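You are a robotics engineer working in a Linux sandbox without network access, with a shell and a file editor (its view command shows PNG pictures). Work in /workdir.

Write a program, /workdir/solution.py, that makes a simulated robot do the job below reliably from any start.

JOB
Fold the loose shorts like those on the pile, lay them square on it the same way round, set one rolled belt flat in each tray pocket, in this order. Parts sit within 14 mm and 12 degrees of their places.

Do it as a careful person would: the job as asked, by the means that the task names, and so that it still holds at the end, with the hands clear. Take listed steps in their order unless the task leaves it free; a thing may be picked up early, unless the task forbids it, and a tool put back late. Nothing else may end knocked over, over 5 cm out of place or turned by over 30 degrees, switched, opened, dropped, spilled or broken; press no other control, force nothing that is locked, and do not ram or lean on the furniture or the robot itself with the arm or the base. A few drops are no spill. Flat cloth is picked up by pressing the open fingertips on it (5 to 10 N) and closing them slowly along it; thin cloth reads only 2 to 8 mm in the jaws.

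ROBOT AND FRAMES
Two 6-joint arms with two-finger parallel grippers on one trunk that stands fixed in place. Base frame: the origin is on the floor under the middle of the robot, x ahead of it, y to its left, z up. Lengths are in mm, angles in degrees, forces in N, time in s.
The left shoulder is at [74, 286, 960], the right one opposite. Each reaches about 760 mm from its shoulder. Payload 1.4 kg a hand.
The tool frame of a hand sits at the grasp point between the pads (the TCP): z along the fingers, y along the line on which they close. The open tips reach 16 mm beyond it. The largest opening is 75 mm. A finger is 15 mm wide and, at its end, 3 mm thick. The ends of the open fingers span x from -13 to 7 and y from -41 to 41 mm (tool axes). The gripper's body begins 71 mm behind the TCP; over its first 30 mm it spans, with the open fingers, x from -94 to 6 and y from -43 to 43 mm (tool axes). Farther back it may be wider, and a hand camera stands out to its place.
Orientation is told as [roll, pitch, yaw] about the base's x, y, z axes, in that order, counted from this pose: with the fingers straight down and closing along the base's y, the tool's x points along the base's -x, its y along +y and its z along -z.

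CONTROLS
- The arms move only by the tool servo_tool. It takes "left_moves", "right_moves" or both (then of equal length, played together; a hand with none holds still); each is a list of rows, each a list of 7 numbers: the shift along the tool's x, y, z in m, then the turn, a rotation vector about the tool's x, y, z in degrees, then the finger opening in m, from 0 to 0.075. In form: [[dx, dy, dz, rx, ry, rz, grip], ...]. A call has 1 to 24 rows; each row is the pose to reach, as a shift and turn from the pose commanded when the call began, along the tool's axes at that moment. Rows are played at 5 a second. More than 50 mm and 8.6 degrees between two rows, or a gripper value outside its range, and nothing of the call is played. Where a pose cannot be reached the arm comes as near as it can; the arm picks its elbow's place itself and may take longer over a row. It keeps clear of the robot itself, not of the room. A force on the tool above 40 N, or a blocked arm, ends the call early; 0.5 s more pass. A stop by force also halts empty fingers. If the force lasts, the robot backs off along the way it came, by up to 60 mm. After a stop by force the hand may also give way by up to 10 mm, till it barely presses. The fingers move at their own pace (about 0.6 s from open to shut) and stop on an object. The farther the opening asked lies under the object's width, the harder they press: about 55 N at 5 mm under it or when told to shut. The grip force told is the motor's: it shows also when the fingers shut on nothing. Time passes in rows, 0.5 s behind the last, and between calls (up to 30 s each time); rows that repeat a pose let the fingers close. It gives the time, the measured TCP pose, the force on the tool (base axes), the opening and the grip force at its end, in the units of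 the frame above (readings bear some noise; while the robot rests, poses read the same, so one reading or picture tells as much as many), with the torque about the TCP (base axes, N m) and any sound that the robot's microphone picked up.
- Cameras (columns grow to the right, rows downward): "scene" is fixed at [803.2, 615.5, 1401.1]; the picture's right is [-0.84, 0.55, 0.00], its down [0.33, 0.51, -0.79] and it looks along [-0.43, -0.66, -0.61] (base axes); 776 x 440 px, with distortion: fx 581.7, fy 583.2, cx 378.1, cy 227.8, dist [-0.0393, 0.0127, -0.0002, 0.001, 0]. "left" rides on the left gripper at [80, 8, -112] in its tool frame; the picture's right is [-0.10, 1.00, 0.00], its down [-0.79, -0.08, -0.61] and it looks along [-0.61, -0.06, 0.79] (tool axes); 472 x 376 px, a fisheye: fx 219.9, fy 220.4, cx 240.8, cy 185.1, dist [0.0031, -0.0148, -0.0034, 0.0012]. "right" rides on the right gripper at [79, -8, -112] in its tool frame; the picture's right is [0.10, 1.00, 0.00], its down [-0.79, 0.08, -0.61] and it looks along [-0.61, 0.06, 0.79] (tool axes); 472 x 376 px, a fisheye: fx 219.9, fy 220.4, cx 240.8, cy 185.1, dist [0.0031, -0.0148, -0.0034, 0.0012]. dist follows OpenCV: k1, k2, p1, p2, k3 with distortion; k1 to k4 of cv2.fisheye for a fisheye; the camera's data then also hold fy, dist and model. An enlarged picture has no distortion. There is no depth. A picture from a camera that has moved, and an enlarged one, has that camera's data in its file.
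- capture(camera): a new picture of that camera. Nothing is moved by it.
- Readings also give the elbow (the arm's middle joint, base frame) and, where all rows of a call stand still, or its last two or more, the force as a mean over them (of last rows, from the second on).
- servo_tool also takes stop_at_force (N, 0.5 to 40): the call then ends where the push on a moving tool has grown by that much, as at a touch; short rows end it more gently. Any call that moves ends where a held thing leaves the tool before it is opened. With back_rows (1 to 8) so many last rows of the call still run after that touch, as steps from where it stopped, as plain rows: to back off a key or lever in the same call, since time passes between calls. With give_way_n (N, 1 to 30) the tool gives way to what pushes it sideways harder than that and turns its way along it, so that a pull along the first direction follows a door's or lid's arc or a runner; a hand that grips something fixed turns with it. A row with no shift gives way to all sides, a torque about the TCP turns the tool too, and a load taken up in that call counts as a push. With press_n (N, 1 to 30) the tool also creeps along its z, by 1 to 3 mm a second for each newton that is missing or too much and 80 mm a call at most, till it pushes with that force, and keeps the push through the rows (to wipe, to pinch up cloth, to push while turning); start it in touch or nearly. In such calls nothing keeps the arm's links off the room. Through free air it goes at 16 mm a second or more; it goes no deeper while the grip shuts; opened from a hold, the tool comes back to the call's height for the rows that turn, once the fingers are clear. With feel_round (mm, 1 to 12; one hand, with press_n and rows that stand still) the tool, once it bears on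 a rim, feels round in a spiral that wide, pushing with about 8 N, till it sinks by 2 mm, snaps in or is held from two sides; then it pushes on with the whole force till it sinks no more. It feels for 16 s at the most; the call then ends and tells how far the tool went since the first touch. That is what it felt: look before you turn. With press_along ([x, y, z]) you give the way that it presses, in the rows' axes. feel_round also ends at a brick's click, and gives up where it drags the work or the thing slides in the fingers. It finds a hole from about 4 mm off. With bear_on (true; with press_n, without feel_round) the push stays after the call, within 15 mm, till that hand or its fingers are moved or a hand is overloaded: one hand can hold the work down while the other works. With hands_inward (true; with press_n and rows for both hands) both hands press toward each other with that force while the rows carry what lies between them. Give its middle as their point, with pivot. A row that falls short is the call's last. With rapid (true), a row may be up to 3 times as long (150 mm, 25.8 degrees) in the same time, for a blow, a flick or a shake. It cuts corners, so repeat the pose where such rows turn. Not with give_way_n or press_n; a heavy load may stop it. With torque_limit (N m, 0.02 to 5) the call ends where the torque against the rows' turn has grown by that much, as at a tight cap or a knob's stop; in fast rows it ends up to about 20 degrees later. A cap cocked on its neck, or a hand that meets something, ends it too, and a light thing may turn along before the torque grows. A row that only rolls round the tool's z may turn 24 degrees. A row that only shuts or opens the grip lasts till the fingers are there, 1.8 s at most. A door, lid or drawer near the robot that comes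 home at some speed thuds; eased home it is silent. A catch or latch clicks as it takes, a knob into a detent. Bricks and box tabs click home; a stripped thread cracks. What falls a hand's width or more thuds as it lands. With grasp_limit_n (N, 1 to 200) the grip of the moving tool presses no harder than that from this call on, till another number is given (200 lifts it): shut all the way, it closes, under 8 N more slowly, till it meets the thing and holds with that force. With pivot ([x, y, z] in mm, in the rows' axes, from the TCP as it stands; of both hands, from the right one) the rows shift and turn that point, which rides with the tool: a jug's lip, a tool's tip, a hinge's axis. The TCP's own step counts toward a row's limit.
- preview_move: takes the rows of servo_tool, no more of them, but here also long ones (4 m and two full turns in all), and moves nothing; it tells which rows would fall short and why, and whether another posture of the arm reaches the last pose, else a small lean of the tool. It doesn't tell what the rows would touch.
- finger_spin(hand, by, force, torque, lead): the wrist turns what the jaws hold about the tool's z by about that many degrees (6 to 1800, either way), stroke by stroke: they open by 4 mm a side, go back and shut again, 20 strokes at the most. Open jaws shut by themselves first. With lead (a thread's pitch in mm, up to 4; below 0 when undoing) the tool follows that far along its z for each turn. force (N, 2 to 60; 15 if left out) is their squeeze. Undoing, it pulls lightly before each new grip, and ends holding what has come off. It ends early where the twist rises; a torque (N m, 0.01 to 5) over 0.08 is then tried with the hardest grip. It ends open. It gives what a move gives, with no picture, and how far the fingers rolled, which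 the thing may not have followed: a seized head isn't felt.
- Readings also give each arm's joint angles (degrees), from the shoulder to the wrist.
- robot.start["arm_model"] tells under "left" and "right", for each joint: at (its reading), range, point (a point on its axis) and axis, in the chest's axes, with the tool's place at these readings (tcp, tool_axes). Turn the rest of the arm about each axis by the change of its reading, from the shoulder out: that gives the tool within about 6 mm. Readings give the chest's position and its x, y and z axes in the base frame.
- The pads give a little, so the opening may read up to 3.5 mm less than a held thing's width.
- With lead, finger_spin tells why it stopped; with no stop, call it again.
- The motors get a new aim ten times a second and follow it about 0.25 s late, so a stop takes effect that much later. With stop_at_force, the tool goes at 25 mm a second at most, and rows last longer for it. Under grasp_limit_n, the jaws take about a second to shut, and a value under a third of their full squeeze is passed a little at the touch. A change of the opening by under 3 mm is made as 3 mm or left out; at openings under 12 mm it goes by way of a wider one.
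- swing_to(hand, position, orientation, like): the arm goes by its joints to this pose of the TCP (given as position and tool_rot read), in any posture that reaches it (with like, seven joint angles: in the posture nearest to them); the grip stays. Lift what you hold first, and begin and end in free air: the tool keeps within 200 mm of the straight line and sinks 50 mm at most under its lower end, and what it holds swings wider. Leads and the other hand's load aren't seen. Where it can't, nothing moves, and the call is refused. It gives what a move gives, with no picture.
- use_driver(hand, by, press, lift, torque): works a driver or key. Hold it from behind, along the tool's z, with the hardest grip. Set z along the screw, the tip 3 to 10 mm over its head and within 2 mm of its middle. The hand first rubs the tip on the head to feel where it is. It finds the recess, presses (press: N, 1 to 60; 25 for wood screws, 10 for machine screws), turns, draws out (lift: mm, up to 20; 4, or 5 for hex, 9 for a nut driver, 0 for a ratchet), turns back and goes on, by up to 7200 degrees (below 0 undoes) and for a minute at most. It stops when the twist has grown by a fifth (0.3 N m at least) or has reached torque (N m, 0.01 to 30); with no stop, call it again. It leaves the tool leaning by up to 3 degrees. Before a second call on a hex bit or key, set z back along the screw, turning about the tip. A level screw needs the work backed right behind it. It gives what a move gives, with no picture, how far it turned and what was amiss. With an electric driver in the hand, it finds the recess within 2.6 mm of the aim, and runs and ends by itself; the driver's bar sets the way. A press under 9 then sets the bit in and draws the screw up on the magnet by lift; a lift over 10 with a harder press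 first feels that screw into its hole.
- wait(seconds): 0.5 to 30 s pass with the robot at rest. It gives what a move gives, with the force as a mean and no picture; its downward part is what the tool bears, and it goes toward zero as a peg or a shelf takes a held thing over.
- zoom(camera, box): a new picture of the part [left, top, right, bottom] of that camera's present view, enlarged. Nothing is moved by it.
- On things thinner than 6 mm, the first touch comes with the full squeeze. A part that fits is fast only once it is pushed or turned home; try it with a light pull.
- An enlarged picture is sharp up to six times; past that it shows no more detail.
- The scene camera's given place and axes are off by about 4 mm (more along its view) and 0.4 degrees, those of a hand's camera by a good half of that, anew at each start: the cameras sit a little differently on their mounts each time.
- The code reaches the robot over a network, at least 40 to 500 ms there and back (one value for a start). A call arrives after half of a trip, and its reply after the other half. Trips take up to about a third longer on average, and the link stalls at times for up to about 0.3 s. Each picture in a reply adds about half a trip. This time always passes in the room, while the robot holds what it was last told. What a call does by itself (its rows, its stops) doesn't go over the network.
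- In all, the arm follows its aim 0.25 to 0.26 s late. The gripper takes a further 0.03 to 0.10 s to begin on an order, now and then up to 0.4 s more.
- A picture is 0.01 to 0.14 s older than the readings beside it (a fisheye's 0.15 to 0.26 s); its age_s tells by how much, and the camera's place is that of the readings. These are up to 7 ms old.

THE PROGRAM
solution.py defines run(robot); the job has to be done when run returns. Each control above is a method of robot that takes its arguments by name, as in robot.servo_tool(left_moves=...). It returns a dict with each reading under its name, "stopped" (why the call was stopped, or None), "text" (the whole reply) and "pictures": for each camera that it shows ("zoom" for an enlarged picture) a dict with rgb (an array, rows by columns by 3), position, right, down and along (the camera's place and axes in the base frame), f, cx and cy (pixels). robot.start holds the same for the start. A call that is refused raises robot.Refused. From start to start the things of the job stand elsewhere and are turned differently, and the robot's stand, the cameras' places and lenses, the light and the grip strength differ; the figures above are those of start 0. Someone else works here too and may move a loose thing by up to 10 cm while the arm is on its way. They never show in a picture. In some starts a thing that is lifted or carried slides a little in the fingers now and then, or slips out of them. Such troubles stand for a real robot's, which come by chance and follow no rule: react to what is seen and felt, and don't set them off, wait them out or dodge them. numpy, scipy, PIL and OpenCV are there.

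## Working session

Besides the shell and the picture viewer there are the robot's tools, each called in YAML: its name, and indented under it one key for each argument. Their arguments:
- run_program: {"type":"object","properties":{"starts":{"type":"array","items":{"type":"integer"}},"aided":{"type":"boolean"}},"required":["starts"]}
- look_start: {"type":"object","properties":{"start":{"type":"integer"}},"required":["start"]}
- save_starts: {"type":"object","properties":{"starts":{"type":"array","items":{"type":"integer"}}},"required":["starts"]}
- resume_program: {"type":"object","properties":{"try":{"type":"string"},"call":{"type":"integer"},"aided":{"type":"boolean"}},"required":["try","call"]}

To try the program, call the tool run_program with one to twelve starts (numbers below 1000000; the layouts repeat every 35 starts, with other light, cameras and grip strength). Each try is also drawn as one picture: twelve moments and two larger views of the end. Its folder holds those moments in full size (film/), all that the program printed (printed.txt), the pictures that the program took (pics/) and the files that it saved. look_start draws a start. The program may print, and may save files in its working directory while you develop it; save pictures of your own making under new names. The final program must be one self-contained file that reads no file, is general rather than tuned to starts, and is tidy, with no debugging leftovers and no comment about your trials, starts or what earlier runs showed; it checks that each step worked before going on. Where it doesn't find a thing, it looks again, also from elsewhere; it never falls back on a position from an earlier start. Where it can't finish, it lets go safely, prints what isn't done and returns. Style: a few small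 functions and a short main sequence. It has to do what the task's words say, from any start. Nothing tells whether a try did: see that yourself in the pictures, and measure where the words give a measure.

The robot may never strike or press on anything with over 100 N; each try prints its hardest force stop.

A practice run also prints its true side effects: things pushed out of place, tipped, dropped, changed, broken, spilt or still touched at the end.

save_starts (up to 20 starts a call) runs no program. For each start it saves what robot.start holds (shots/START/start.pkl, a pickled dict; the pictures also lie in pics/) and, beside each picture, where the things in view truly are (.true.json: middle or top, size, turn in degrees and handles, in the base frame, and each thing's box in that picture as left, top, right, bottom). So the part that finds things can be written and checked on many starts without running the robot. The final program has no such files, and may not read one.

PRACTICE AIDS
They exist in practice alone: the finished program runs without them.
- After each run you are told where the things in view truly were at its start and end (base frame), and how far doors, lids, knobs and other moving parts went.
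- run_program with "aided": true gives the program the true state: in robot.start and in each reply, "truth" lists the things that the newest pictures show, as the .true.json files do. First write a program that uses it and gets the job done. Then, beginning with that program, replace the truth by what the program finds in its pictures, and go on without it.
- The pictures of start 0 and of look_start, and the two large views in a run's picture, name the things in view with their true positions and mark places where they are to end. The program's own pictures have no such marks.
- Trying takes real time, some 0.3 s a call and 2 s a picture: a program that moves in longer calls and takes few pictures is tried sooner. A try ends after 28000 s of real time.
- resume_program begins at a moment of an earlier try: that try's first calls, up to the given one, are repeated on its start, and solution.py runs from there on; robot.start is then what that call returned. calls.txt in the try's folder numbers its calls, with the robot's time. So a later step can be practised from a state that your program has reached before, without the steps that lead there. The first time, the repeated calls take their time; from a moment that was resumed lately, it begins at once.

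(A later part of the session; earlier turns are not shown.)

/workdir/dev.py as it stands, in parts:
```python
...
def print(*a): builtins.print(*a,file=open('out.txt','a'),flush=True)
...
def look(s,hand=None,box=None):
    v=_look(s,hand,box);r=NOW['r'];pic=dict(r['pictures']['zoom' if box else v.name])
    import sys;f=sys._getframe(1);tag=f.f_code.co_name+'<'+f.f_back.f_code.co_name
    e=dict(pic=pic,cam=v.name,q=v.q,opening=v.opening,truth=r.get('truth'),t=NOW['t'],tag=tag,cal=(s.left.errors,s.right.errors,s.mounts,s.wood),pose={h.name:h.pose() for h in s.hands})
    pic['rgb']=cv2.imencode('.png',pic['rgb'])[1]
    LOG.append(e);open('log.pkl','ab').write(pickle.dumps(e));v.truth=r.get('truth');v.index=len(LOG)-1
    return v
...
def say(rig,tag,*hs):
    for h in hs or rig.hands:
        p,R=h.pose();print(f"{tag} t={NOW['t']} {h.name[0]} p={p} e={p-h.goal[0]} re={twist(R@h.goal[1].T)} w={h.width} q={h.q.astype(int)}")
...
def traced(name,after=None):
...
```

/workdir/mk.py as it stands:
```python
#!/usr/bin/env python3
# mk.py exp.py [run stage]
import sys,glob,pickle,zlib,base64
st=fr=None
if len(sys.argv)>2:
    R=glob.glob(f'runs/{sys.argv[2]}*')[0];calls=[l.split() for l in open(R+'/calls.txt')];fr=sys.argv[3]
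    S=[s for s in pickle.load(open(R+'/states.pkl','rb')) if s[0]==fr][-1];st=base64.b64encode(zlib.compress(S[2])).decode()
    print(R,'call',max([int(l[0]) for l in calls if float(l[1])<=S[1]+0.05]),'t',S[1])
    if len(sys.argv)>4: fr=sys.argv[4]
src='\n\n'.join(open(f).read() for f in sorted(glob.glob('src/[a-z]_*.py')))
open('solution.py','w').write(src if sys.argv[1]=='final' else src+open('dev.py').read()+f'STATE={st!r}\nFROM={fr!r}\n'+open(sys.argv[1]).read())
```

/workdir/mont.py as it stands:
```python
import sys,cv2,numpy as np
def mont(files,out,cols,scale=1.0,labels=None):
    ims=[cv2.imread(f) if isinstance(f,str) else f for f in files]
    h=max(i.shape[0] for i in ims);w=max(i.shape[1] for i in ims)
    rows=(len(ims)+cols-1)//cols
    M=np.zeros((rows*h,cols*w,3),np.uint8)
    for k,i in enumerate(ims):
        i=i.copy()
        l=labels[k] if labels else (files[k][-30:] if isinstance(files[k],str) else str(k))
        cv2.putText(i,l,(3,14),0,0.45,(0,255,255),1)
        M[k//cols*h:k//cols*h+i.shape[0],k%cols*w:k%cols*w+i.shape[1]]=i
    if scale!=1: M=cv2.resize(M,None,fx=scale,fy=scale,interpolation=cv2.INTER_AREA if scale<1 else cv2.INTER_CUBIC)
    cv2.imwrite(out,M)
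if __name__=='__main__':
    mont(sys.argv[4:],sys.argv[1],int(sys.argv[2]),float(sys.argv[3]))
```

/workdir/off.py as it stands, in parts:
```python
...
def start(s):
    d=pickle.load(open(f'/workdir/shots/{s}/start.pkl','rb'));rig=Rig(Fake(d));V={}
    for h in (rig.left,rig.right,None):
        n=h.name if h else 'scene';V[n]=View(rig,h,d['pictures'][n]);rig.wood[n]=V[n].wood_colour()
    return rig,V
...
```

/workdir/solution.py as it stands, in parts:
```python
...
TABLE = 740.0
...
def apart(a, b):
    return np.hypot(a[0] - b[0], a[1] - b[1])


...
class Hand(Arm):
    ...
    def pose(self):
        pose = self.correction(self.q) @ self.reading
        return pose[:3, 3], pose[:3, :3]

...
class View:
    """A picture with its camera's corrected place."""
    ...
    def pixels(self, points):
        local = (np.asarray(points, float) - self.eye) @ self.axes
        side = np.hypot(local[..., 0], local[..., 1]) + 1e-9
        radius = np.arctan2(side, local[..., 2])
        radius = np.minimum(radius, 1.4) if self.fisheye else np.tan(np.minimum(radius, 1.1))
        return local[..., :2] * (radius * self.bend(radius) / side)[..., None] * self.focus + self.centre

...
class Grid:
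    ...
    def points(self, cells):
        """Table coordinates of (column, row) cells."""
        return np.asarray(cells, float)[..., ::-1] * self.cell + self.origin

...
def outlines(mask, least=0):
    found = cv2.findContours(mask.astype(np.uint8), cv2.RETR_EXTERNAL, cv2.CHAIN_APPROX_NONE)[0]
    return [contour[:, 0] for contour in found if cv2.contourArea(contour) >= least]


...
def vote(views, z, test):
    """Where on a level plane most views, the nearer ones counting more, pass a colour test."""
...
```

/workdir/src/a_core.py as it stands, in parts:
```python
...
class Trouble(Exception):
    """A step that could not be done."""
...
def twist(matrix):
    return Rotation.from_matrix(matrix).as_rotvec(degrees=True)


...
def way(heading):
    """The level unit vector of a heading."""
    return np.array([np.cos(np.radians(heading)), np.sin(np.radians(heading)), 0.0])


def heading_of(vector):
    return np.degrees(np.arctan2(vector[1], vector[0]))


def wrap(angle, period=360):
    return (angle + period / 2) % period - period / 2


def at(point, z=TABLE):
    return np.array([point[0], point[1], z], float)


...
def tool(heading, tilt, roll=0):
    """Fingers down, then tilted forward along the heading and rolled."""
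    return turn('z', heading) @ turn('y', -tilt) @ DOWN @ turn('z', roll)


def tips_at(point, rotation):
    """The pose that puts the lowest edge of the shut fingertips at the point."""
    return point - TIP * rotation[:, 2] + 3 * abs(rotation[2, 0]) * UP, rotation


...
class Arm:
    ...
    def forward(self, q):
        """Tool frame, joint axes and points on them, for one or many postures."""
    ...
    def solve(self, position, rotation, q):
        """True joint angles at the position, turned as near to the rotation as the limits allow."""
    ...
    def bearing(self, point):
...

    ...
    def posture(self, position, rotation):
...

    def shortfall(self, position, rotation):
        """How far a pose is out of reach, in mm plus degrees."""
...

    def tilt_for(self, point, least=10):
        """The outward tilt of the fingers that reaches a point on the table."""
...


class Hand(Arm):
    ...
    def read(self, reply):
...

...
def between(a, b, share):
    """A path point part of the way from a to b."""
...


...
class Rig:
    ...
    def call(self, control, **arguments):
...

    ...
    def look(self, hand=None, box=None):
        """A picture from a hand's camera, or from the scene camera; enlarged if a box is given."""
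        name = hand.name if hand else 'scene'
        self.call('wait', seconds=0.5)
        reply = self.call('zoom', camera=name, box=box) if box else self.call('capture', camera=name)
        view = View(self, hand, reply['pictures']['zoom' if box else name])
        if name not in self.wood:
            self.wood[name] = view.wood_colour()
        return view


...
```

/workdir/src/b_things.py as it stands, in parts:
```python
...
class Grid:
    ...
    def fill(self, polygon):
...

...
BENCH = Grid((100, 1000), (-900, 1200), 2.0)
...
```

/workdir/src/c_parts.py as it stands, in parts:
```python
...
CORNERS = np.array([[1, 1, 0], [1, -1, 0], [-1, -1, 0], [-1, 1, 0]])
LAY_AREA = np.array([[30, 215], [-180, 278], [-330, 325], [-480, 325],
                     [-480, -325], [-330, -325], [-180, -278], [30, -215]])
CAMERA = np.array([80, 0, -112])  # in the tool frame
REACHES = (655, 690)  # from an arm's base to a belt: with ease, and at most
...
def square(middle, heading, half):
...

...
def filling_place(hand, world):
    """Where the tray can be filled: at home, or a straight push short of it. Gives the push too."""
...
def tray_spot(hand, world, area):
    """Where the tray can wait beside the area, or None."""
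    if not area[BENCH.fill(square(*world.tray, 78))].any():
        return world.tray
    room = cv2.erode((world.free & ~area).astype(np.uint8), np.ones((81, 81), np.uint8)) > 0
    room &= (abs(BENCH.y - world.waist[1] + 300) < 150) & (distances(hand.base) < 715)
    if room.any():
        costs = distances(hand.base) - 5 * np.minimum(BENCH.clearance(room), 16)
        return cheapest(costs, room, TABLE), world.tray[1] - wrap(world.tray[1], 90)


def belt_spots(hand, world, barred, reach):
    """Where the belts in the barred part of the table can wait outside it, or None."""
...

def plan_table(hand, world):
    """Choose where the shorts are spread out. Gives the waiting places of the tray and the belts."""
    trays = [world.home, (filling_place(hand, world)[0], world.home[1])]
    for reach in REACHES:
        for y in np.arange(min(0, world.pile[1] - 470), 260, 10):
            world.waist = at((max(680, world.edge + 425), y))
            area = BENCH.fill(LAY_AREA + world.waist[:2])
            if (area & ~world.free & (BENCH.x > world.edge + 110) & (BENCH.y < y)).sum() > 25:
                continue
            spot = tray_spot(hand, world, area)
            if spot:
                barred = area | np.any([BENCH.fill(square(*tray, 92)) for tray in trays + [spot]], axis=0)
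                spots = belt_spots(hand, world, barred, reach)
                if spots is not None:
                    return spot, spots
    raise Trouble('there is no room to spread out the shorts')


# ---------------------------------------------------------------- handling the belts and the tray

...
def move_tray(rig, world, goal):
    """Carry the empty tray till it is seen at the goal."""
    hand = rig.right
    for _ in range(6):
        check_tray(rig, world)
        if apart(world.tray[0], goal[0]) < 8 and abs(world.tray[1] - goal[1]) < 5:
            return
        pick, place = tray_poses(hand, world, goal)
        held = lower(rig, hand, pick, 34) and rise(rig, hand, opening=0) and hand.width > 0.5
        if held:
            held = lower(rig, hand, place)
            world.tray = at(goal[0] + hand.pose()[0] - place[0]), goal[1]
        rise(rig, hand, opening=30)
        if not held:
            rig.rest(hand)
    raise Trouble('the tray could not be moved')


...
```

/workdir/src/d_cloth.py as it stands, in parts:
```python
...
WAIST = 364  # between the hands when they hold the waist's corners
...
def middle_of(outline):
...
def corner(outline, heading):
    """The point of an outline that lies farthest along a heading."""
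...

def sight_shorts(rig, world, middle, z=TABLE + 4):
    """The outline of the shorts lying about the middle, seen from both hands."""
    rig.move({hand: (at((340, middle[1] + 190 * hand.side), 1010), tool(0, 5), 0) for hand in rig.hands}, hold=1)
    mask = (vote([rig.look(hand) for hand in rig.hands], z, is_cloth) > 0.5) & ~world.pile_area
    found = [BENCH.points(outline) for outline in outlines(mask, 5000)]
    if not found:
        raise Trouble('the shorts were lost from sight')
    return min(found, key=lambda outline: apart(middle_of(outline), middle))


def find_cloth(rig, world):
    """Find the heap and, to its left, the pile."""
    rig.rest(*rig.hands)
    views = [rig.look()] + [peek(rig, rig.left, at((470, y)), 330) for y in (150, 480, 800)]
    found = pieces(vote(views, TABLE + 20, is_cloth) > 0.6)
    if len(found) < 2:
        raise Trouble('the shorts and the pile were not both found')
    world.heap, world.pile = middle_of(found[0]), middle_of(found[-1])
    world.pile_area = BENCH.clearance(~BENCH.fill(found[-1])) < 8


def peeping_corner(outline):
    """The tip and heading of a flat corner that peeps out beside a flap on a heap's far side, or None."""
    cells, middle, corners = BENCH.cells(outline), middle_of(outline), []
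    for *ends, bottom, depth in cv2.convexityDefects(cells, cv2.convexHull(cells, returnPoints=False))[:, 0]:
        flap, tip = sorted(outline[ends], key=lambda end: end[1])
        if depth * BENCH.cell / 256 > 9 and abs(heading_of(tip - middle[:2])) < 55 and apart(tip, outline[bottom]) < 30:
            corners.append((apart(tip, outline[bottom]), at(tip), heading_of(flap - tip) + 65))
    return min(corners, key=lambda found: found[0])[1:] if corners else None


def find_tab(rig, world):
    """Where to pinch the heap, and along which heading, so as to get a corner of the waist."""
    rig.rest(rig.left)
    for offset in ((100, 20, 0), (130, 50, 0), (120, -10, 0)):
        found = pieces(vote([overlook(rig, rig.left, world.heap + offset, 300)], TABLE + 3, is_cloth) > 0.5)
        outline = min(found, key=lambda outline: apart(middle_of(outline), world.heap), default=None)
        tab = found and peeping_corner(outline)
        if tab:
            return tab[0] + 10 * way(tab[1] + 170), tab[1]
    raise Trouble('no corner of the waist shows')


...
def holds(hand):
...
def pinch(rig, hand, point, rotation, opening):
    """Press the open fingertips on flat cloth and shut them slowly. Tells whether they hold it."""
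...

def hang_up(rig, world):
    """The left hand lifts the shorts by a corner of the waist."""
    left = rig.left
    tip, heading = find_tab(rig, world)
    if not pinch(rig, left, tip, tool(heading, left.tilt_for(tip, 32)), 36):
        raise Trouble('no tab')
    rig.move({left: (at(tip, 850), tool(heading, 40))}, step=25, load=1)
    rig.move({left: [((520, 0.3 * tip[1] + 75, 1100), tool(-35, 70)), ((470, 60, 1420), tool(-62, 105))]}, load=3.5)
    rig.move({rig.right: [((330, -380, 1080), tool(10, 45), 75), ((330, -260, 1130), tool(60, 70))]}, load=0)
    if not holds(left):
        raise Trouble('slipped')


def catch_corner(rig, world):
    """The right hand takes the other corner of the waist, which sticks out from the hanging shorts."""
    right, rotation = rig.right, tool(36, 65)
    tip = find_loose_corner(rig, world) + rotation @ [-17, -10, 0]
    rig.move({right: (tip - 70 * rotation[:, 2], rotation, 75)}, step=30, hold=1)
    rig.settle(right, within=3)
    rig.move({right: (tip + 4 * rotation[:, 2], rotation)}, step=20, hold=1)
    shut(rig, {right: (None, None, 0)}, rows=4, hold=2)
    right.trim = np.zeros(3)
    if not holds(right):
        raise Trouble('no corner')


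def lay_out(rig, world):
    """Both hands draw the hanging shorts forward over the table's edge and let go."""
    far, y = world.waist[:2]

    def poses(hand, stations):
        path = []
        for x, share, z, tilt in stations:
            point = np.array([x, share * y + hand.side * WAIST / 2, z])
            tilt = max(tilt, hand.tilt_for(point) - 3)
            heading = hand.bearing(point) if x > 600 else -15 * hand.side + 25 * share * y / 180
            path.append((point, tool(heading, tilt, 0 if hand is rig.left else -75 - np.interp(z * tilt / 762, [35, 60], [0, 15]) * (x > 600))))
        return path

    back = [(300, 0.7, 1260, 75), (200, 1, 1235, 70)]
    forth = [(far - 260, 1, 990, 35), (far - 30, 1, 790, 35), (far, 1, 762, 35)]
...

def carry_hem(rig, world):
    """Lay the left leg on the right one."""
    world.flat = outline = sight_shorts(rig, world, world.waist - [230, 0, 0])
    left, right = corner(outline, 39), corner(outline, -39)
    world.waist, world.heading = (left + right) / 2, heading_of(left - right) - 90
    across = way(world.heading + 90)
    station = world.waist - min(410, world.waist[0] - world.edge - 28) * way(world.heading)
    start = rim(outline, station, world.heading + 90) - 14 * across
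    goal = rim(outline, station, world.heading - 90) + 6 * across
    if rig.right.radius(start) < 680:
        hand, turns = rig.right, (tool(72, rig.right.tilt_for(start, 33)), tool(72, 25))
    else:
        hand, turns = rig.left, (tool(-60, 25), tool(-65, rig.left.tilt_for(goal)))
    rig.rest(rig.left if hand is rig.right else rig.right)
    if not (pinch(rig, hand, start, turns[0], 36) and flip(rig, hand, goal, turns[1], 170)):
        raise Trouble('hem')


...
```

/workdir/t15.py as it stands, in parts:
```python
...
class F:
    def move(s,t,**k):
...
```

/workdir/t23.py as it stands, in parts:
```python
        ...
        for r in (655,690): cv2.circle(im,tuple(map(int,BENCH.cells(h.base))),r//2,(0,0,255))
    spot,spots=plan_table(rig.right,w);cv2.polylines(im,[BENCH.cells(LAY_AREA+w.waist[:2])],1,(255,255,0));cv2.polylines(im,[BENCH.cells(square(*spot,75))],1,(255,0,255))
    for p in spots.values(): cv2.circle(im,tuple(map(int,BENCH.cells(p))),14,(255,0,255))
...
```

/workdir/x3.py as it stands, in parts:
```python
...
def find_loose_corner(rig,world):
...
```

```bash
cd /workdir; cp -r src src_061; python3 - <<'E'
import re
p='src/a_core.py';s=open(p).read()
s=s.replace("""        self.call('wait', seconds=0.5)
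        reply = self.call('zoom'""","""        for _ in range(6):
            before = np.array([each.q for each in self.hands])
            self.call('wait', seconds=0.5)
            if abs(before - [each.q for each in self.hands]).max() < 1:
                break
        reply = self.call('zoom'""")
open(p,'w').write(s)
p='src/c_parts.py';s=open(p).read()
s=s.replace("""LAY_AREA = np.array([[30, 215], [-180, 278], [-330, 325], [-480, 325],
                     [-480, -325], [-330, -325], [-180, -278], [30, -215]])
""","""SEAM = np.array([[30, 215], [-100, 245], [-180, 278], [-330, 325], [-480, 325]])  # from the waist's middle, with room
""")
a=s.index('def plan_table');b=s.index('# ---------------------------------------------------------------- handling the belts')
s=s[:a]+'''def lay_area(waist, margin=0):
    """The table that the spread shorts take up, with a margin on their right for the hand."""
    right = SEAM * [1, -1] - margin * np.outer([0.4, 0.6, 1, 1, 1], [0, 1])
    return BENCH.fill(np.r_[SEAM, right[::-1]] + waist[:2])


def plan_table(hand, world):
    """Choose where the shorts are spread out. Gives the waiting places of the tray and the belts."""
    fixed = ~world.free & (BENCH.x > world.edge + 110)
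    for y in range(-60, 201, 10):
        world.waist = at((max(680, world.edge + 425), y))
        if (lay_area(world.waist, 70) & fixed & (BENCH.y < y)).sum() < 25:
            break
    trays = [world.home, (filling_place(hand, world)[0], world.home[1])]
    for margin, reach in product((70, 45, 20, 0), REACHES):
        spot = tray_spot(hand, world, lay_area(world.waist, margin))
        if spot:
            barred = np.any([BENCH.fill(square(*tray, 92)) for tray in trays + [spot]], axis=0)
            spots = belt_spots(hand, world, barred | lay_area(world.waist, margin + 20), reach)
            if spots is not None:
                return spot, spots
    raise Trouble('there is no room to spread out the shorts')


'''+s[b:]
s=s.replace("(abs(BENCH.y - world.waist[1] + 300) < 150)","(abs(BENCH.y - world.waist[1] + 350) < 150)")
open(p,'w').write(s)
E
sed -i 's/LAY_AREA+w.waist\[:2\]/np.r_[SEAM,SEAM[::-1]*[1,-1]]+w.waist[:2]/' t23.py; python3 t23.py
```

```text
5 238.0 [680. -60. 740.] [519.59 445.08 740.  ]
0 288.0 [713. -10. 740.] [492.92 589.26 740.  ]
14 190.0 [680. 200. 740.] [402.42 955.98 740.  ]
30 290.0 [715. 200. 740.] [495.08 864.61 740.  ]
2 156.0 [680.  50. 740.] [381.   681.19 740.  ]
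18 168.0 [680. 160. 740.] [396.7  804.76 740.  ]
```

View /workdir/v/a.png

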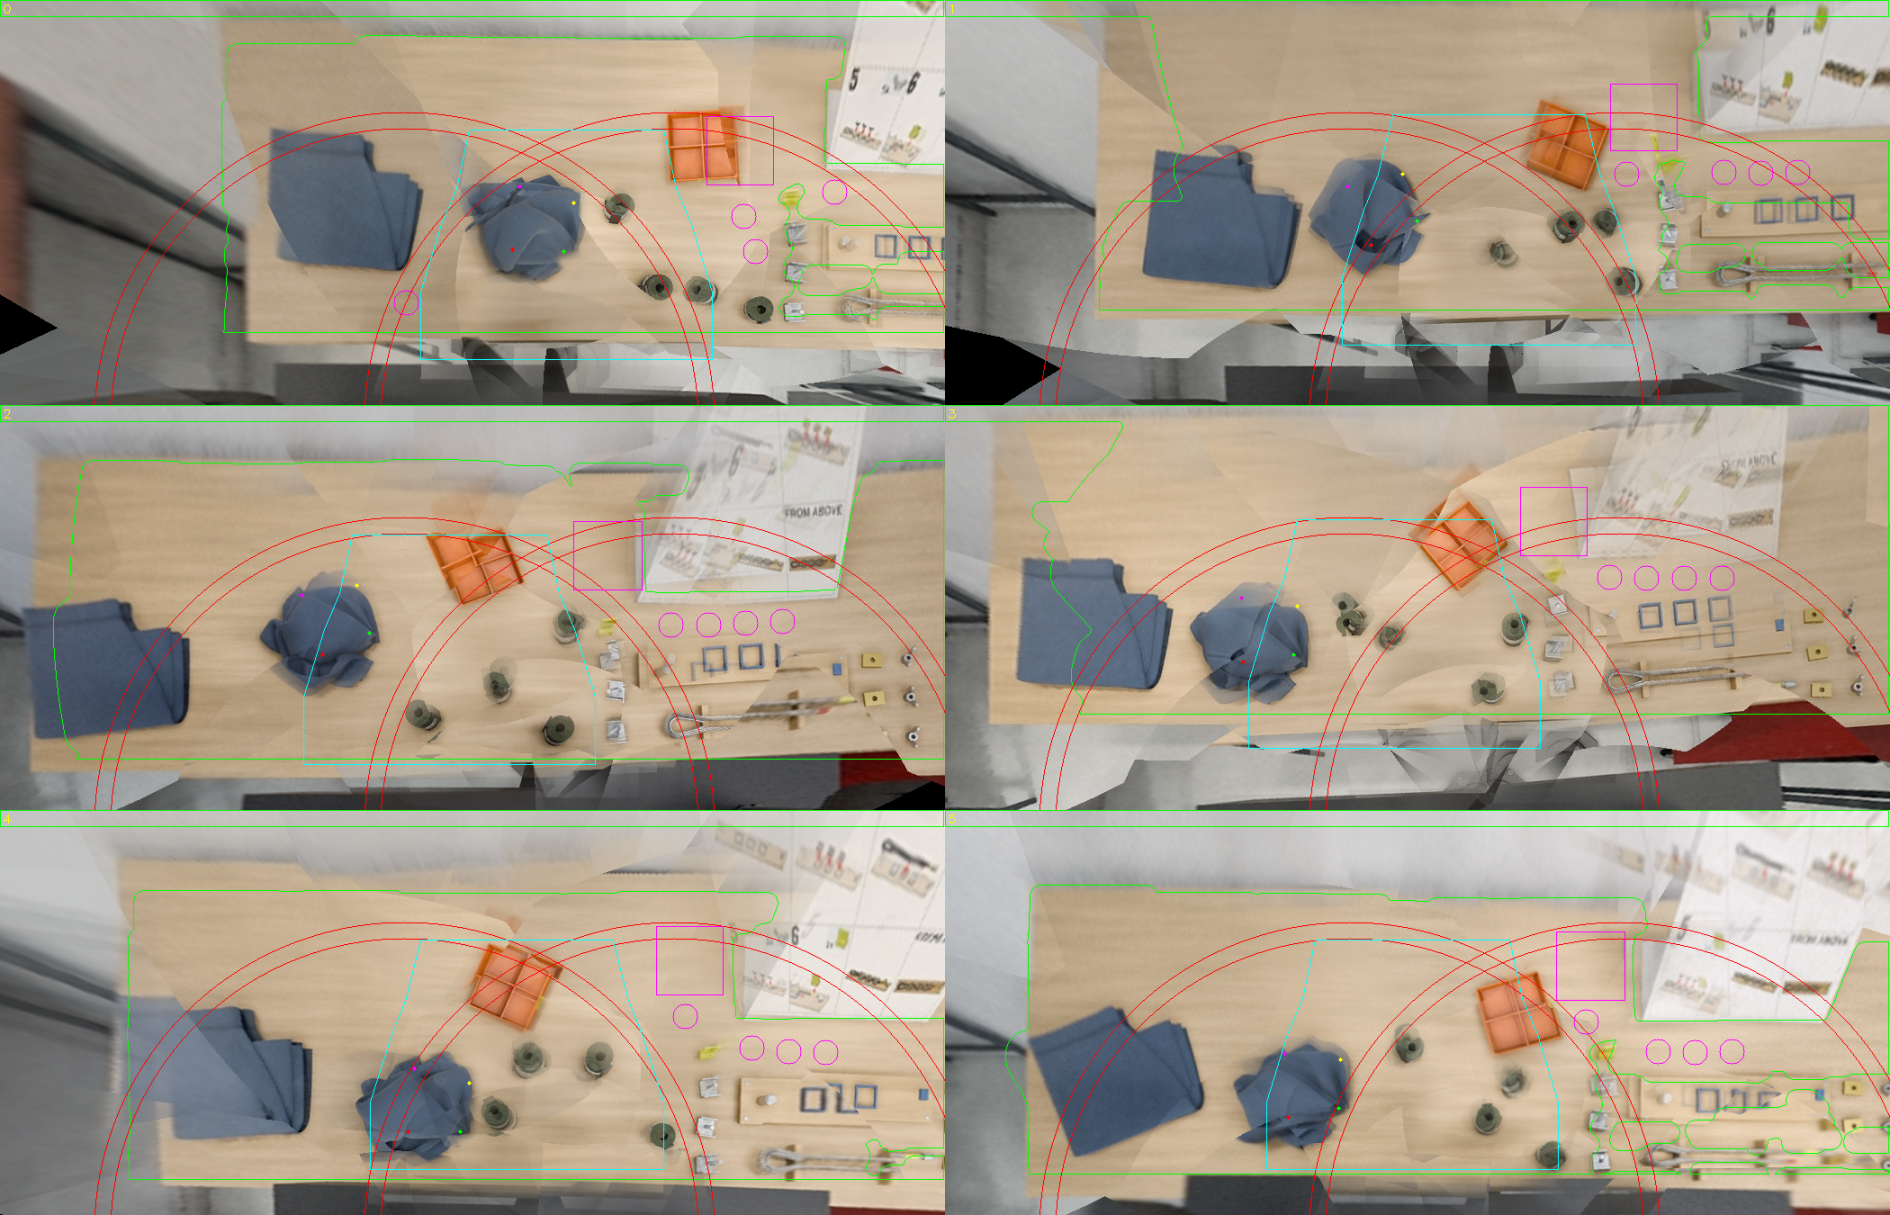

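```bash
cd /workdir; python3 - <<'E'
p='src/c_parts.py';s=open(p).read()
s=s.replace("""            spots = belt_spots(hand, world, barred | lay_area(world.waist, margin + 20), reach)
""","""            barred |= lay_area(world.waist, margin + 20) | (BENCH.y > world.waist[1])
            spots = belt_spots(hand, world, barred, reach)
""")
open(p,'w').write(s)
p='src/d_cloth.py';s=open(p).read()
s=s.replace("""heading_of(flap - tip) + 65))""","""heading_of(flap - tip) + 196))""")
s=s.replace('''"""The tip and heading of a flat corner that peeps out beside a flap on a heap's far side, or None."""''','''"""The tip of a flat corner that peeps out beside a flap on a heap's far side, and its seam's heading; or None."""''')
s=s.replace('''"""Where to pinch the heap, and along which heading, so as to get a corner of the waist."""''','''"""The corner of the waist that shows in the heap, and the heading of its side seam."""''')
s=s.replace("""            return tab[0] + 10 * way(tab[1] + 170), tab[1]""","""            return tab[0], wrap(tab[1])""")
a=s.index('def hang_up');b=s.index('def carry_hem')
s=s[:a]+'''def hang_up(rig, world):
    """The left hand lifts the shorts by a corner of the waist, so that they fall open."""
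    left = rig.left
    tip, seam = find_tab(rig, world)
    point = tip + 10 * way(seam) + 7 * way(seam + 90)
    if not pinch(rig, left, point, tool(seam - 90, left.tilt_for(point, 16) + 4), 36):
        raise Trouble('no tab')
    y = max(90, world.waist[1] + 100)
    rig.move({left: (at(tip, 850), tool(seam - 90, 40))}, step=25, load=1)
    rig.move({left: [((520, (tip[1] + y) / 2, 1100), tool(-15, 70, -45)), ((450, y, 1420), tool(-15, 105, -50))]},
             hold=2, load=3.5)
    if not holds(left):
        raise Trouble('slipped')


def draw_out(rig, world):
    """The left hand draws the hanging shorts forward along the table, the waist's edge on their right."""
    left, y = rig.left, max(90, world.waist[1] + 100)
    end = np.array([world.waist[0] + 20, y, 775])
    rig.move({left: [((330, y, 1290), tool(-15, 85, -55)), ((330, y, 1130), tool(-15, 55, -60))]}, step=30, load=2.5)
    rig.move({left: [((520, y, 880), tool(-15, 40, -60)), (end, tool(-15, left.tilt_for(end), -60))]}, step=30, load=0.5)


def catch_corner(rig, world):
    """The right hand pinches the other corner of the waist."""
    right = rig.right
    tip, edge = find_loose_corner(rig, world)
    point = tip + 9 * way(edge) + 10 * way(edge + 95)
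    if not pinch(rig, right, point, tool(edge, right.tilt_for(point, 16) + 4), 36):
        raise Trouble('no corner')


def lay_out(rig, world):
    """Both hands lift the shorts by the waist, draw them forward over the table's edge and let go."""
    far, y = world.waist[:2]

    def poses(hand, stations):
        path = []
        for x, share, z, tilt in stations:
            point = np.array([x, share * y + hand.side * WAIST / 2, z])
            heading = hand.bearing(point) if x > 600 else -15 * hand.side + 25 * share * y / 180
            path.append((point, tool(heading, max(tilt, hand.tilt_for(point) - 3), max(-90, heading - 90))))
        return path

    back = [(430, 1, 1000, 45), (300, 0.8, 1260, 75), (200, 1, 1235, 70)]
    forth = [(far - 260, 1, 990, 35), (far - 30, 1, 790, 35), (far, 1, 762, 35)]
    rig.move({hand: poses(hand, back) for hand in rig.hands}, step=30, load=1.8)
    rig.move({hand: poses(hand, forth) for hand in rig.hands}, step=35, hold=1, load=0)
    held = all(map(holds, rig.hands))
    rig.move({hand: (None, None, 25) for hand in rig.hands}, hold=1)
    rig.move({hand: (hand.goal[0] + [5, -4 * hand.side, 90], None) for hand in rig.hands})
    return held


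'''+s[b:]
open(p,'w').write(s)
E
cat > t25.py <<'E'
from off import *
rig,V=start(0);L,R=rig.hands
def chk(h,path): return [(int(h.shortfall(np.array(p,float),r)),h.posture(np.array(p,float),r).astype(int).tolist()) if h.shortfall(np.array(p,float),r)>3 else 0 for p,r in path]
for yc in (-60,0,100,200):
  for far in (680,715):
    y=max(90,yc+100);end=np.array([far+20,y,775])
    print(yc,far,chk(L,[((520,(44+y)/2,1100),tool(-15,70,-45)),((520,(540+y)/2,1100),tool(-15,70,-45)),((450,y,1420),tool(-15,105,-50)),((330,y,1290),tool(-15,85,-55)),((330,y,1130),tool(-15,55,-60)),((520,y,880),tool(-15,40,-60)),(end,tool(-15,L.tilt_for(end),-60))]))
    for hand in (L,R):
        path=[]
        for x,share,z,tilt in [(430,1,1000,45),(300,0.8,1260,75),(200,1,1235,70),(far-260,1,990,35),(far-30,1,790,35),(far,1,762,35)]:
            point=np.array([x,share*yc+hand.side*182,z]);heading=hand.bearing(point) if x>600 else -15*hand.side+25*share*yc/180
            path.append((point,tool(heading,max(tilt,hand.tilt_for(point)-3),max(-90,heading-90))))
        print('   ',hand.name,chk(hand,path))
    p=at((far-315,y-90));print('   B',[ (e,[t for t in range(10,70,5) if R.shortfall(*tips_at(p,tool(e,t)))<1][:1]) for e in (0,15,30,45)],R.tilt_for(p,16)+4,R.bearing(p))
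E
python3 t25.py
```

```text
-60 680 [0, 0, 0, 0, 0, 0, 0]
    left [0, 0, 0, 0, 0, 0]
    right [0, 0, (29, [73, -42, 85, 84, 125, -43]), 0, 0, 0]
   B [(0, [10]), (15, [10]), (30, [10]), (45, [10])] 20 44.51694238385111
-60 715 [0, 0, 0, 0, 0, 0, 0]
    left [0, 0, 0, 0, 0, 0]
    right [0, 0, (29, [73, -42, 85, 84, 125, -43]), 0, 0, 0]
   B [(0, [10]), (15, [10]), (30, [10]), (45, [10])] 20 41.41418925935746
0 680 [0, 0, 0, 0, 0, 0, 0]
    left [0, 0, (4, [72, -50, 100, 72, 138, 115]), 0, 0, 0]
    right [0, 0, (10, [101, -34, 93, 84, 159, -19]), 0, 0, 0]
   B [(0, [10]), (15, [10]), (30, [10]), (45, [10])] 20 45.45656753485763
0 715 [0, 0, 0, 0, 0, 0, 0]
    left [0, 0, (4, [72, -50, 100, 72, 138, 115]), 0, 0, 0]
    right [0, 0, (10, [101, -34, 93, 84, 159, -19]), 0, 0, 0]
   B [(0, [10]), (15, [10]), (30, [10]), (45, [10])] 20 42.34825139091659
100 680 [0, 0, 0, 0, 0, 0, 0]
    left [0, 0, 0, 0, 0, 0]
    right [0, 0, 0, 0, 0, 0]
   B [(0, [10]), (15, [10]), (30, [10]), (45, [10])] 20 53.34765750577237
100 715 [0, 0, 0, 0, 0, 0, 0]
    left [0, 0, 0, 0, 0, 0]
    right [0, 0, 0, 0, 0, 0]
   B [(0, [10]), (15, [10]), (30, [10]), (45, [10])] 20.887563948152096 50.32529128185092
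200 680 [0, 0, 0, 0, 0, 0, 0]
    left [0, 0, (21, [-95, -42, 90, 84, 34, 29]), 0, 0, 0]
    right [0, 0, 0, 0, 0, 0]
   B [(0, [40]), (15, [30]), (30, [25]), (45, [25])] 34.23410224394915 59.11397185543124
200 715 [0, 0, 0, 0, 0, 0, 0]
    left [0, 0, (21, [-95, -42, 90, 84, 34, 29]), 0, 0, 0]
    right [0, 0, 0, 0, 0, 0]
   B [(0, [45]), (15, [35]), (30, [30]), (45, [30])] 38.2864447671105 56.30474663165639
```

```bash
cd /workdir; cat >> off.py <<'E'
def dry(hand,path,step=30):
    "worst shortfall, worst joint step and postures along a path of poses"
    pts=[(np.array(p,float),r,0,0) for p,r in path];q=hand.posture(*pts[0][:2]);worst=jump=0;qs=[q.astype(int).tolist()]
    for a,b in zip(pts,pts[1:]):
        n=int(np.ceil(max(1,np.linalg.norm(b[0]-a[0])/step,np.linalg.norm(twist(a[1].T@b[1]))/7.8)))
        for i in range(n):
            p,r,*_=between(a,b,(i+1)/n);q2=hand.solve(p,r,q);P=hand.forward(q2)[0]
            worst=max(worst,np.linalg.norm(P[:3,3]-p)+np.linalg.norm(twist(r@P[:3,:3].T)));jump=max(jump,abs(q2-q).max());q=q2
        qs.append(q.astype(int).tolist())
    return int(worst),int(jump),qs
E
cat > t25.py <<'E'
from off import *
rig,V=start(0);L,R=rig.hands
for yc in (-60,0,100,200):
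  for far in (680,):
    y=max(90,yc+100);end=np.array([far+20,y,775])
    print(yc,dry(L,[((520,(44+y)/2,1100),tool(-15,70,-45)),((450,y,1420),tool(-15,105,-50)),((330,y,1290),tool(-15,85,-55)),((330,y,1130),tool(-15,55,-60)),((520,y,880),tool(-15,40,-60)),(end,tool(-15,L.tilt_for(end),-60))]))
    for hand in (L,R):
        path=[]
        for x,z,inward,tilt in [(430,1000,25,45),(300,1250,60,75),(200,1235,75,75),(far-260,990,25,35),(far-30,790,0,35),(far,762,0,35)]:
            point=np.array([x,yc+hand.side*182,z]);heading=hand.bearing(point) if x>600 else -inward*hand.side+(yc/8 if inward<50 else 0)
            path.append((point,tool(heading,max(tilt,hand.tilt_for(point)-3),max(-90 if x>600 else -60,heading-90))))
        print('   ',hand.name,dry(hand,path))
E
python3 t25.py
```

```text
-60 (0, 12, [[26, 5, 100, 4, 101, 49], [29, -2, 67, 10, 104, 46], [47, -27, 96, 26, 122, 58], [41, -22, 106, 44, 111, 75], [21, 27, 104, 8, 94, 64], [14, 72, 51, 7, 89, 59]])
    left (0, 7, [[16, 0, 112, 23, 78, 48], [7, -22, 92, 43, 39, 41], [7, -31, 97, 59, 27, 28], [18, 4, 104, 36, 81, 48], [11, 60, 67, 17, 87, 86], [11, 69, 58, 13, 87, 86]])
    right (40, 15, [[13, -11, 122, 23, 87, -62], [-22, -20, 79, 84, 17, -82], [-14, -42, 83, 84, 43, -60], [14, -6, 115, 36, 88, -62], [10, 55, 76, 13, 92, -80], [10, 66, 62, 16, 92, -80]])
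0 (0, 12, [[26, 5, 101, 4, 100, 48], [27, -3, 67, 10, 102, 46], [45, -28, 97, 27, 120, 57], [39, -24, 107, 44, 109, 74], [20, 26, 105, 8, 93, 63], [13, 72, 51, 8, 89, 59]])
    left (15, 12, [[7, -5, 117, 24, 77, 47], [-10, -18, 85, 60, 24, 24], [-21, -33, 95, 84, 11, 0], [9, 0, 109, 36, 81, 47], [6, 57, 73, 13, 87, 85], [6, 67, 60, 17, 87, 86]])
    right (10, 12, [[22, -8, 120, 23, 88, -61], [0, -27, 88, 57, 32, -54], [-10, -37, 88, 84, 20, -61], [23, -3, 112, 35, 89, -61], [16, 58, 70, 16, 92, -74], [15, 68, 56, 19, 92, -75]])
100 (0, 14, [[18, 0, 105, 3, 93, 46], [5, -9, 72, 11, 81, 52], [10, -37, 99, 32, 85, 54], [11, -33, 112, 46, 86, 57], [5, 22, 111, 6, 84, 53], [3, 71, 50, 16, 82, 51]])
    left (70, 42, [[-8, -8, 119, 25, 75, 44], [-38, -12, 80, 84, 10, -4], [-32, -40, 79, 84, 52, -4], [-6, -3, 112, 37, 78, 43], [-3, 54, 78, 11, 87, 85], [-3, 64, 65, 14, 87, 86]])
    right (0, 10, [[34, 1, 110, 23, 87, -54], [34, -25, 92, 40, 64, -37], [40, -36, 97, 46, 56, -25], [35, 6, 101, 36, 88, -54], [24, 66, 52, 25, 92, -66], [23, 73, 49, 15, 92, -67]])
200 (0, 16, [[10, -1, 108, 3, 85, 43], [-17, -8, 72, 8, 58, 59], [-32, -33, 98, 32, 42, 49], [-23, -29, 109, 52, 59, 35], [-8, 22, 110, 9, 74, 41], [-6, 74, 43, 24, 76, 43]])
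    left (92, 30, [[-24, -5, 117, 25, 73, 42], [-58, -9, 77, 84, 10, -9], [-71, -36, 81, 84, 40, -27], [-22, 0, 109, 38, 77, 40], [-12, 56, 74, 14, 87, 78], [-12, 66, 60, 17, 87, 78]])
    right (0, 9, [[42, 14, 93, 26, 84, -45], [53, -13, 85, 32, 83, -31], [62, -23, 94, 34, 78, -18], [43, 21, 82, 41, 86, -44], [32, 73, 43, 18, 92, -58], [30, 82, 36, 10, 92, -60]])
```

```bash
cd /workdir; cat > t25.py <<'E'
from off import *
rig,V=start(0);L,R=rig.hands
print(L.limits.T,L.points,L.tool[:3,3])
for dy in (-80,-30,20,70,120,180,250,320):
    p=np.array([215,300-dy,1215.]);row=[]
    for h in (60,45,30,15,0,-15,-30,-45,-60,-75):
        o='   -   '
        for t in range(35,95,5):
            r=tool(h,t,-30);q=L.posture(p,r)
            if L.shortfall(p,r)<1 and q[3]<80 and 25<q[4]<155:
                w=L.forward(q)[2][4];o=f'{t:3d}/{(w-L.base)@way(-q[0]):3.0f}';break
        row.append(o)
    print(f'{dy:4d}',*row)
E
python3 t25.py
```

```text
[[-145.  -85.   27.  -84.   10. -115.]
 [ 170.  115.  169.   84.  170.  115.]] [[  60.   300.1  919.1]
 [  73.9  285.7  960. ]
 [ 138.3  219.5 1207.3]
 [ 313.8   38.9 1222.2]
 [ 341.6   10.4 1148.4]
 [ 314.2   38.7 1112.9]] [270.8  38.6 981.7]
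 -80    -     60/ 75  55/ 84  70/ 91    -       -       -       -       -       -   
 -30    -       -     90/-34  60/ 55    -       -       -       -       -       -   
  20    -       -       -     90/-43  60/ 50    -       -       -       -       -   
  70    -       -       -       -       -     55/ 76  60/ 83    -       -       -   
 120    -       -       -       -       -     60/102  55/103  55/118  70/131    -   
 180    -       -       -       -       -     65/155  55/148  50/159  50/173  60/181
 250    -       -       -       -       -     65/226  50/224  50/215  50/219  50/236
 320    -       -       -       -       -     65/297  55/281  50/278  45/292  50/288
```

```bash
cd /workdir; cat > t25.py <<'E'
from off import *
rig,V=start(0);L,R=rig.hands
for yc in (-60,0,50,100,150,200):
    far=680
    for hand in (L,R):
        path=[]
        for x,z,tilt in [(430,1000,45),(300,1225,62),(215,1215,60),(215,1180,57),(far-260,990,35),(far-30,790,35),(far,762,35)]:
            point=np.array([x,yc+hand.side*182,z]);heading=np.clip(hand.bearing(point),-45,55)
            path.append((point,tool(heading,max(tilt,hand.tilt_for(point)-3),max(-90,heading-90))))
        print(yc,hand.name,dry(hand,path))
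E
python3 t25.py
```

```text
-60 left (0, 8, [[17, -4, 120, 19, 83, 83], [20, -29, 96, 51, 75, 82], [28, -40, 100, 61, 75, 81], [28, -42, 107, 58, 76, 81], [18, 0, 112, 33, 85, 83], [11, 60, 67, 17, 87, 86], [11, 69, 58, 13, 87, 86]])
-60 right (0, 20, [[18, -12, 125, 21, 96, -74], [35, -35, 95, 59, 109, -65], [74, -41, 90, 84, 134, -35], [70, -44, 100, 80, 130, -36], [18, -7, 118, 34, 95, -73], [10, 55, 76, 13, 92, -80], [10, 66, 62, 16, 92, -80]])
0 left (0, 7, [[8, -9, 124, 20, 83, 83], [6, -34, 98, 55, 72, 80], [-3, -42, 97, 72, 55, 66], [-1, -45, 105, 69, 58, 66], [9, -5, 117, 33, 84, 82], [6, 57, 73, 13, 87, 85], [6, 67, 60, 17, 87, 86]])
0 right (0, 10, [[26, -8, 121, 22, 96, -66], [43, -30, 92, 57, 104, -55], [65, -39, 91, 70, 114, -37], [63, -42, 100, 68, 112, -37], [26, -3, 113, 34, 94, -65], [16, 58, 70, 16, 92, -74], [15, 68, 56, 19, 92, -75]])
50 left (2, 13, [[0, -12, 127, 20, 83, 83], [-7, -37, 98, 58, 69, 78], [-34, -43, 95, 84, 43, 52], [-32, -45, 103, 81, 46, 51], [1, -8, 119, 33, 84, 82], [1, 55, 77, 12, 87, 85], [1, 65, 63, 15, 87, 86]])
50 right (0, 8, [[31, -3, 116, 22, 95, -60], [47, -25, 89, 55, 101, -48], [63, -34, 90, 64, 104, -34], [62, -36, 98, 62, 103, -34], [32, 1, 108, 35, 94, -59], [20, 61, 63, 20, 92, -70], [19, 70, 53, 18, 92, -71]])
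100 left (10, 14, [[-7, -13, 128, 21, 83, 82], [-20, -38, 98, 60, 68, 77], [-48, -46, 92, 84, 53, 55], [-51, -48, 101, 84, 50, 50], [-6, -9, 120, 34, 84, 82], [-3, 54, 78, 11, 87, 85], [-3, 64, 65, 14, 87, 86]])
100 right (0, 10, [[37, 1, 110, 22, 94, -54], [51, -19, 85, 52, 98, -43], [64, -27, 88, 60, 98, -30], [64, -30, 96, 57, 98, -30], [37, 7, 101, 36, 93, -53], [24, 66, 52, 25, 92, -66], [23, 73, 49, 15, 92, -67]])
150 left (6, 17, [[-14, -13, 126, 21, 83, 78], [-31, -36, 96, 60, 68, 70], [-67, -44, 91, 84, 49, 43], [-68, -46, 100, 84, 47, 38], [-14, -8, 119, 34, 84, 77], [-8, 55, 77, 12, 87, 82], [-7, 65, 64, 15, 87, 83]])
150 right (0, 10, [[41, 8, 103, 23, 94, -50], [55, -12, 80, 50, 96, -38], [70, -19, 84, 56, 103, -26], [70, -21, 92, 53, 102, -26], [42, 13, 93, 38, 93, -48], [28, 69, 48, 22, 92, -62], [27, 76, 44, 12, 92, -63]])
200 left (0, 16, [[-21, -10, 124, 21, 83, 71], [-38, -33, 94, 59, 72, 61], [-70, -40, 91, 77, 53, 37], [-67, -44, 100, 74, 57, 37], [-21, -5, 116, 34, 85, 70], [-12, 56, 74, 14, 87, 78], [-12, 66, 60, 17, 87, 78]])
200 right (0, 10, [[45, 15, 94, 25, 93, -45], [58, -4, 73, 49, 94, -34], [74, -10, 78, 53, 107, -24], [74, -12, 86, 50, 106, -24], [46, 21, 83, 40, 92, -44], [32, 73, 43, 18, 92, -58], [30, 82, 36, 10, 92, -60]])
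```

```bash
cd /workdir; python3 - <<'E'
p='src/d_cloth.py';s=open(p).read()
a=s.index("        for x, share, z, tilt in stations:");b=s.index("    held = all(map(holds, rig.hands))")
s=s[:a]+'''        for x, z, tilt in stations:
            point = np.array([x, y + hand.side * WAIST / 2, z])
            heading = np.clip(hand.bearing(point), -45, 55)
            path.append((point, tool(heading, max(tilt, hand.tilt_for(point) - 3), max(-90, heading - 90))))
        return path

    back = [(430, 1000, 45), (300, 1225, 62), (215, 1215, 60)]
    forth = [(215, 1180, 57), (far - 260, 990, 35), (far - 30, 790, 35), (far, 762, 35)]
    rig.move({hand: poses(hand, back) for hand in rig.hands}, step=30, hold=3, load=1.8)
    rig.move({hand: poses(hand, forth) for hand in rig.hands}, step=30, hold=1, load=0)
'''+s[b:]
a=s.index("def sight_shorts");b=s.index("def find_cloth")
s=s[:a]+'''def outline_in(world, views, middle, z):
    """The outline of the shorts that the views show about the middle."""
    mask = (vote(views, z, is_cloth) > 0.5) & ~world.pile_area
    found = [BENCH.points(outline) for outline in outlines(mask, 1500)]
    if not found:
        raise Trouble('the shorts were lost from sight')
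    return min(found, key=lambda outline: apart(middle_of(outline), middle))


def sight_shorts(rig, world, middle, z=TABLE + 4):
    """The outline of the shorts lying about the middle, seen from both hands."""
    rig.move({hand: (at((380, middle[1] + 190 * hand.side), 1010), tool(0, 5), 0) for hand in rig.hands}, hold=1)
    return outline_in(world, [rig.look(hand) for hand in rig.hands], middle, z)


def find_loose_corner(rig, world):
    """The other corner of the waist, and the heading from there to the corner that the left hand holds."""
    held = rig.left.pose()[0]
    rig.move({rig.right: (at(held + [-280, -220, 0], 1000), tool(0, 5), 0)}, hold=1)
    outline = outline_in(world, [rig.look(rig.right)], held - [300, 0, 0], TABLE + 5)
    tip = corner(outline[np.linalg.norm(outline - held[:2], axis=1) < 385], -115)
    return tip, heading_of(held - tip)


'''+s[b:]
open(p,'w').write(s)
E
cat >> dev.py <<'E'
def scene(rig,p,size):
    "enlarged scene picture round a point"
    v=View(rig,None,SCENE[0]);c=v.pixels(np.array(p,float));r=size/2*v.focus[0]/np.linalg.norm(v.eye-p);H,W=v.rgb.shape[:2]
    return rig.look(None,[int(max(0,c[0]-r*1.3)),int(max(0,c[1]-r*.8)),int(min(W,c[0]+r*1.3)),int(min(H,c[1]+r*.8))])
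SCENE=[]
_steps=steps
def steps(robot,*fs):
    SCENE.append(robot.capture(camera='scene')['pictures']['scene']);_steps(robot,*fs)
def cloth_truth(*vs):
    for v in vs:
        for t in v.truth or []:
            if 'own_corners' in t: return np.array(t['own_corners'])
def widths(rig,*a): print('      w',rig.left.width,rig.right.width)
E
cat > x4.py <<'E'
for n in 'flip find_tab find_loose_corner'.split(): traced(n)
for n in 'pinch scoop lay_out'.split(): traced(n,widths)
def s1(rig,world): print(cloth_truth(scene(rig,[450,world.waist[1]+100,1100],800)).tolist());say(rig,'hang',rig.left)
def s2(rig,world): print(cloth_truth(scene(rig,[450,world.waist[1]+100,750],600)).tolist());say(rig,'drawn',rig.left)
def s3(rig,world): 
    sight_shorts(rig,world,world.waist-[230,0,0]);print(world.waist,cloth_truth(scene(rig,[450,world.waist[1],750],700)).tolist())
def run(robot): steps(robot,survey,find_cloth,clear_table,hang_up,s1,draw_out,s2,catch_corner,lay_out,s3)
E
./mk.py x4.py; python3 -c "import ast;ast.parse(open('/workdir/solution.py').read())"
```

```text
(no output)
```

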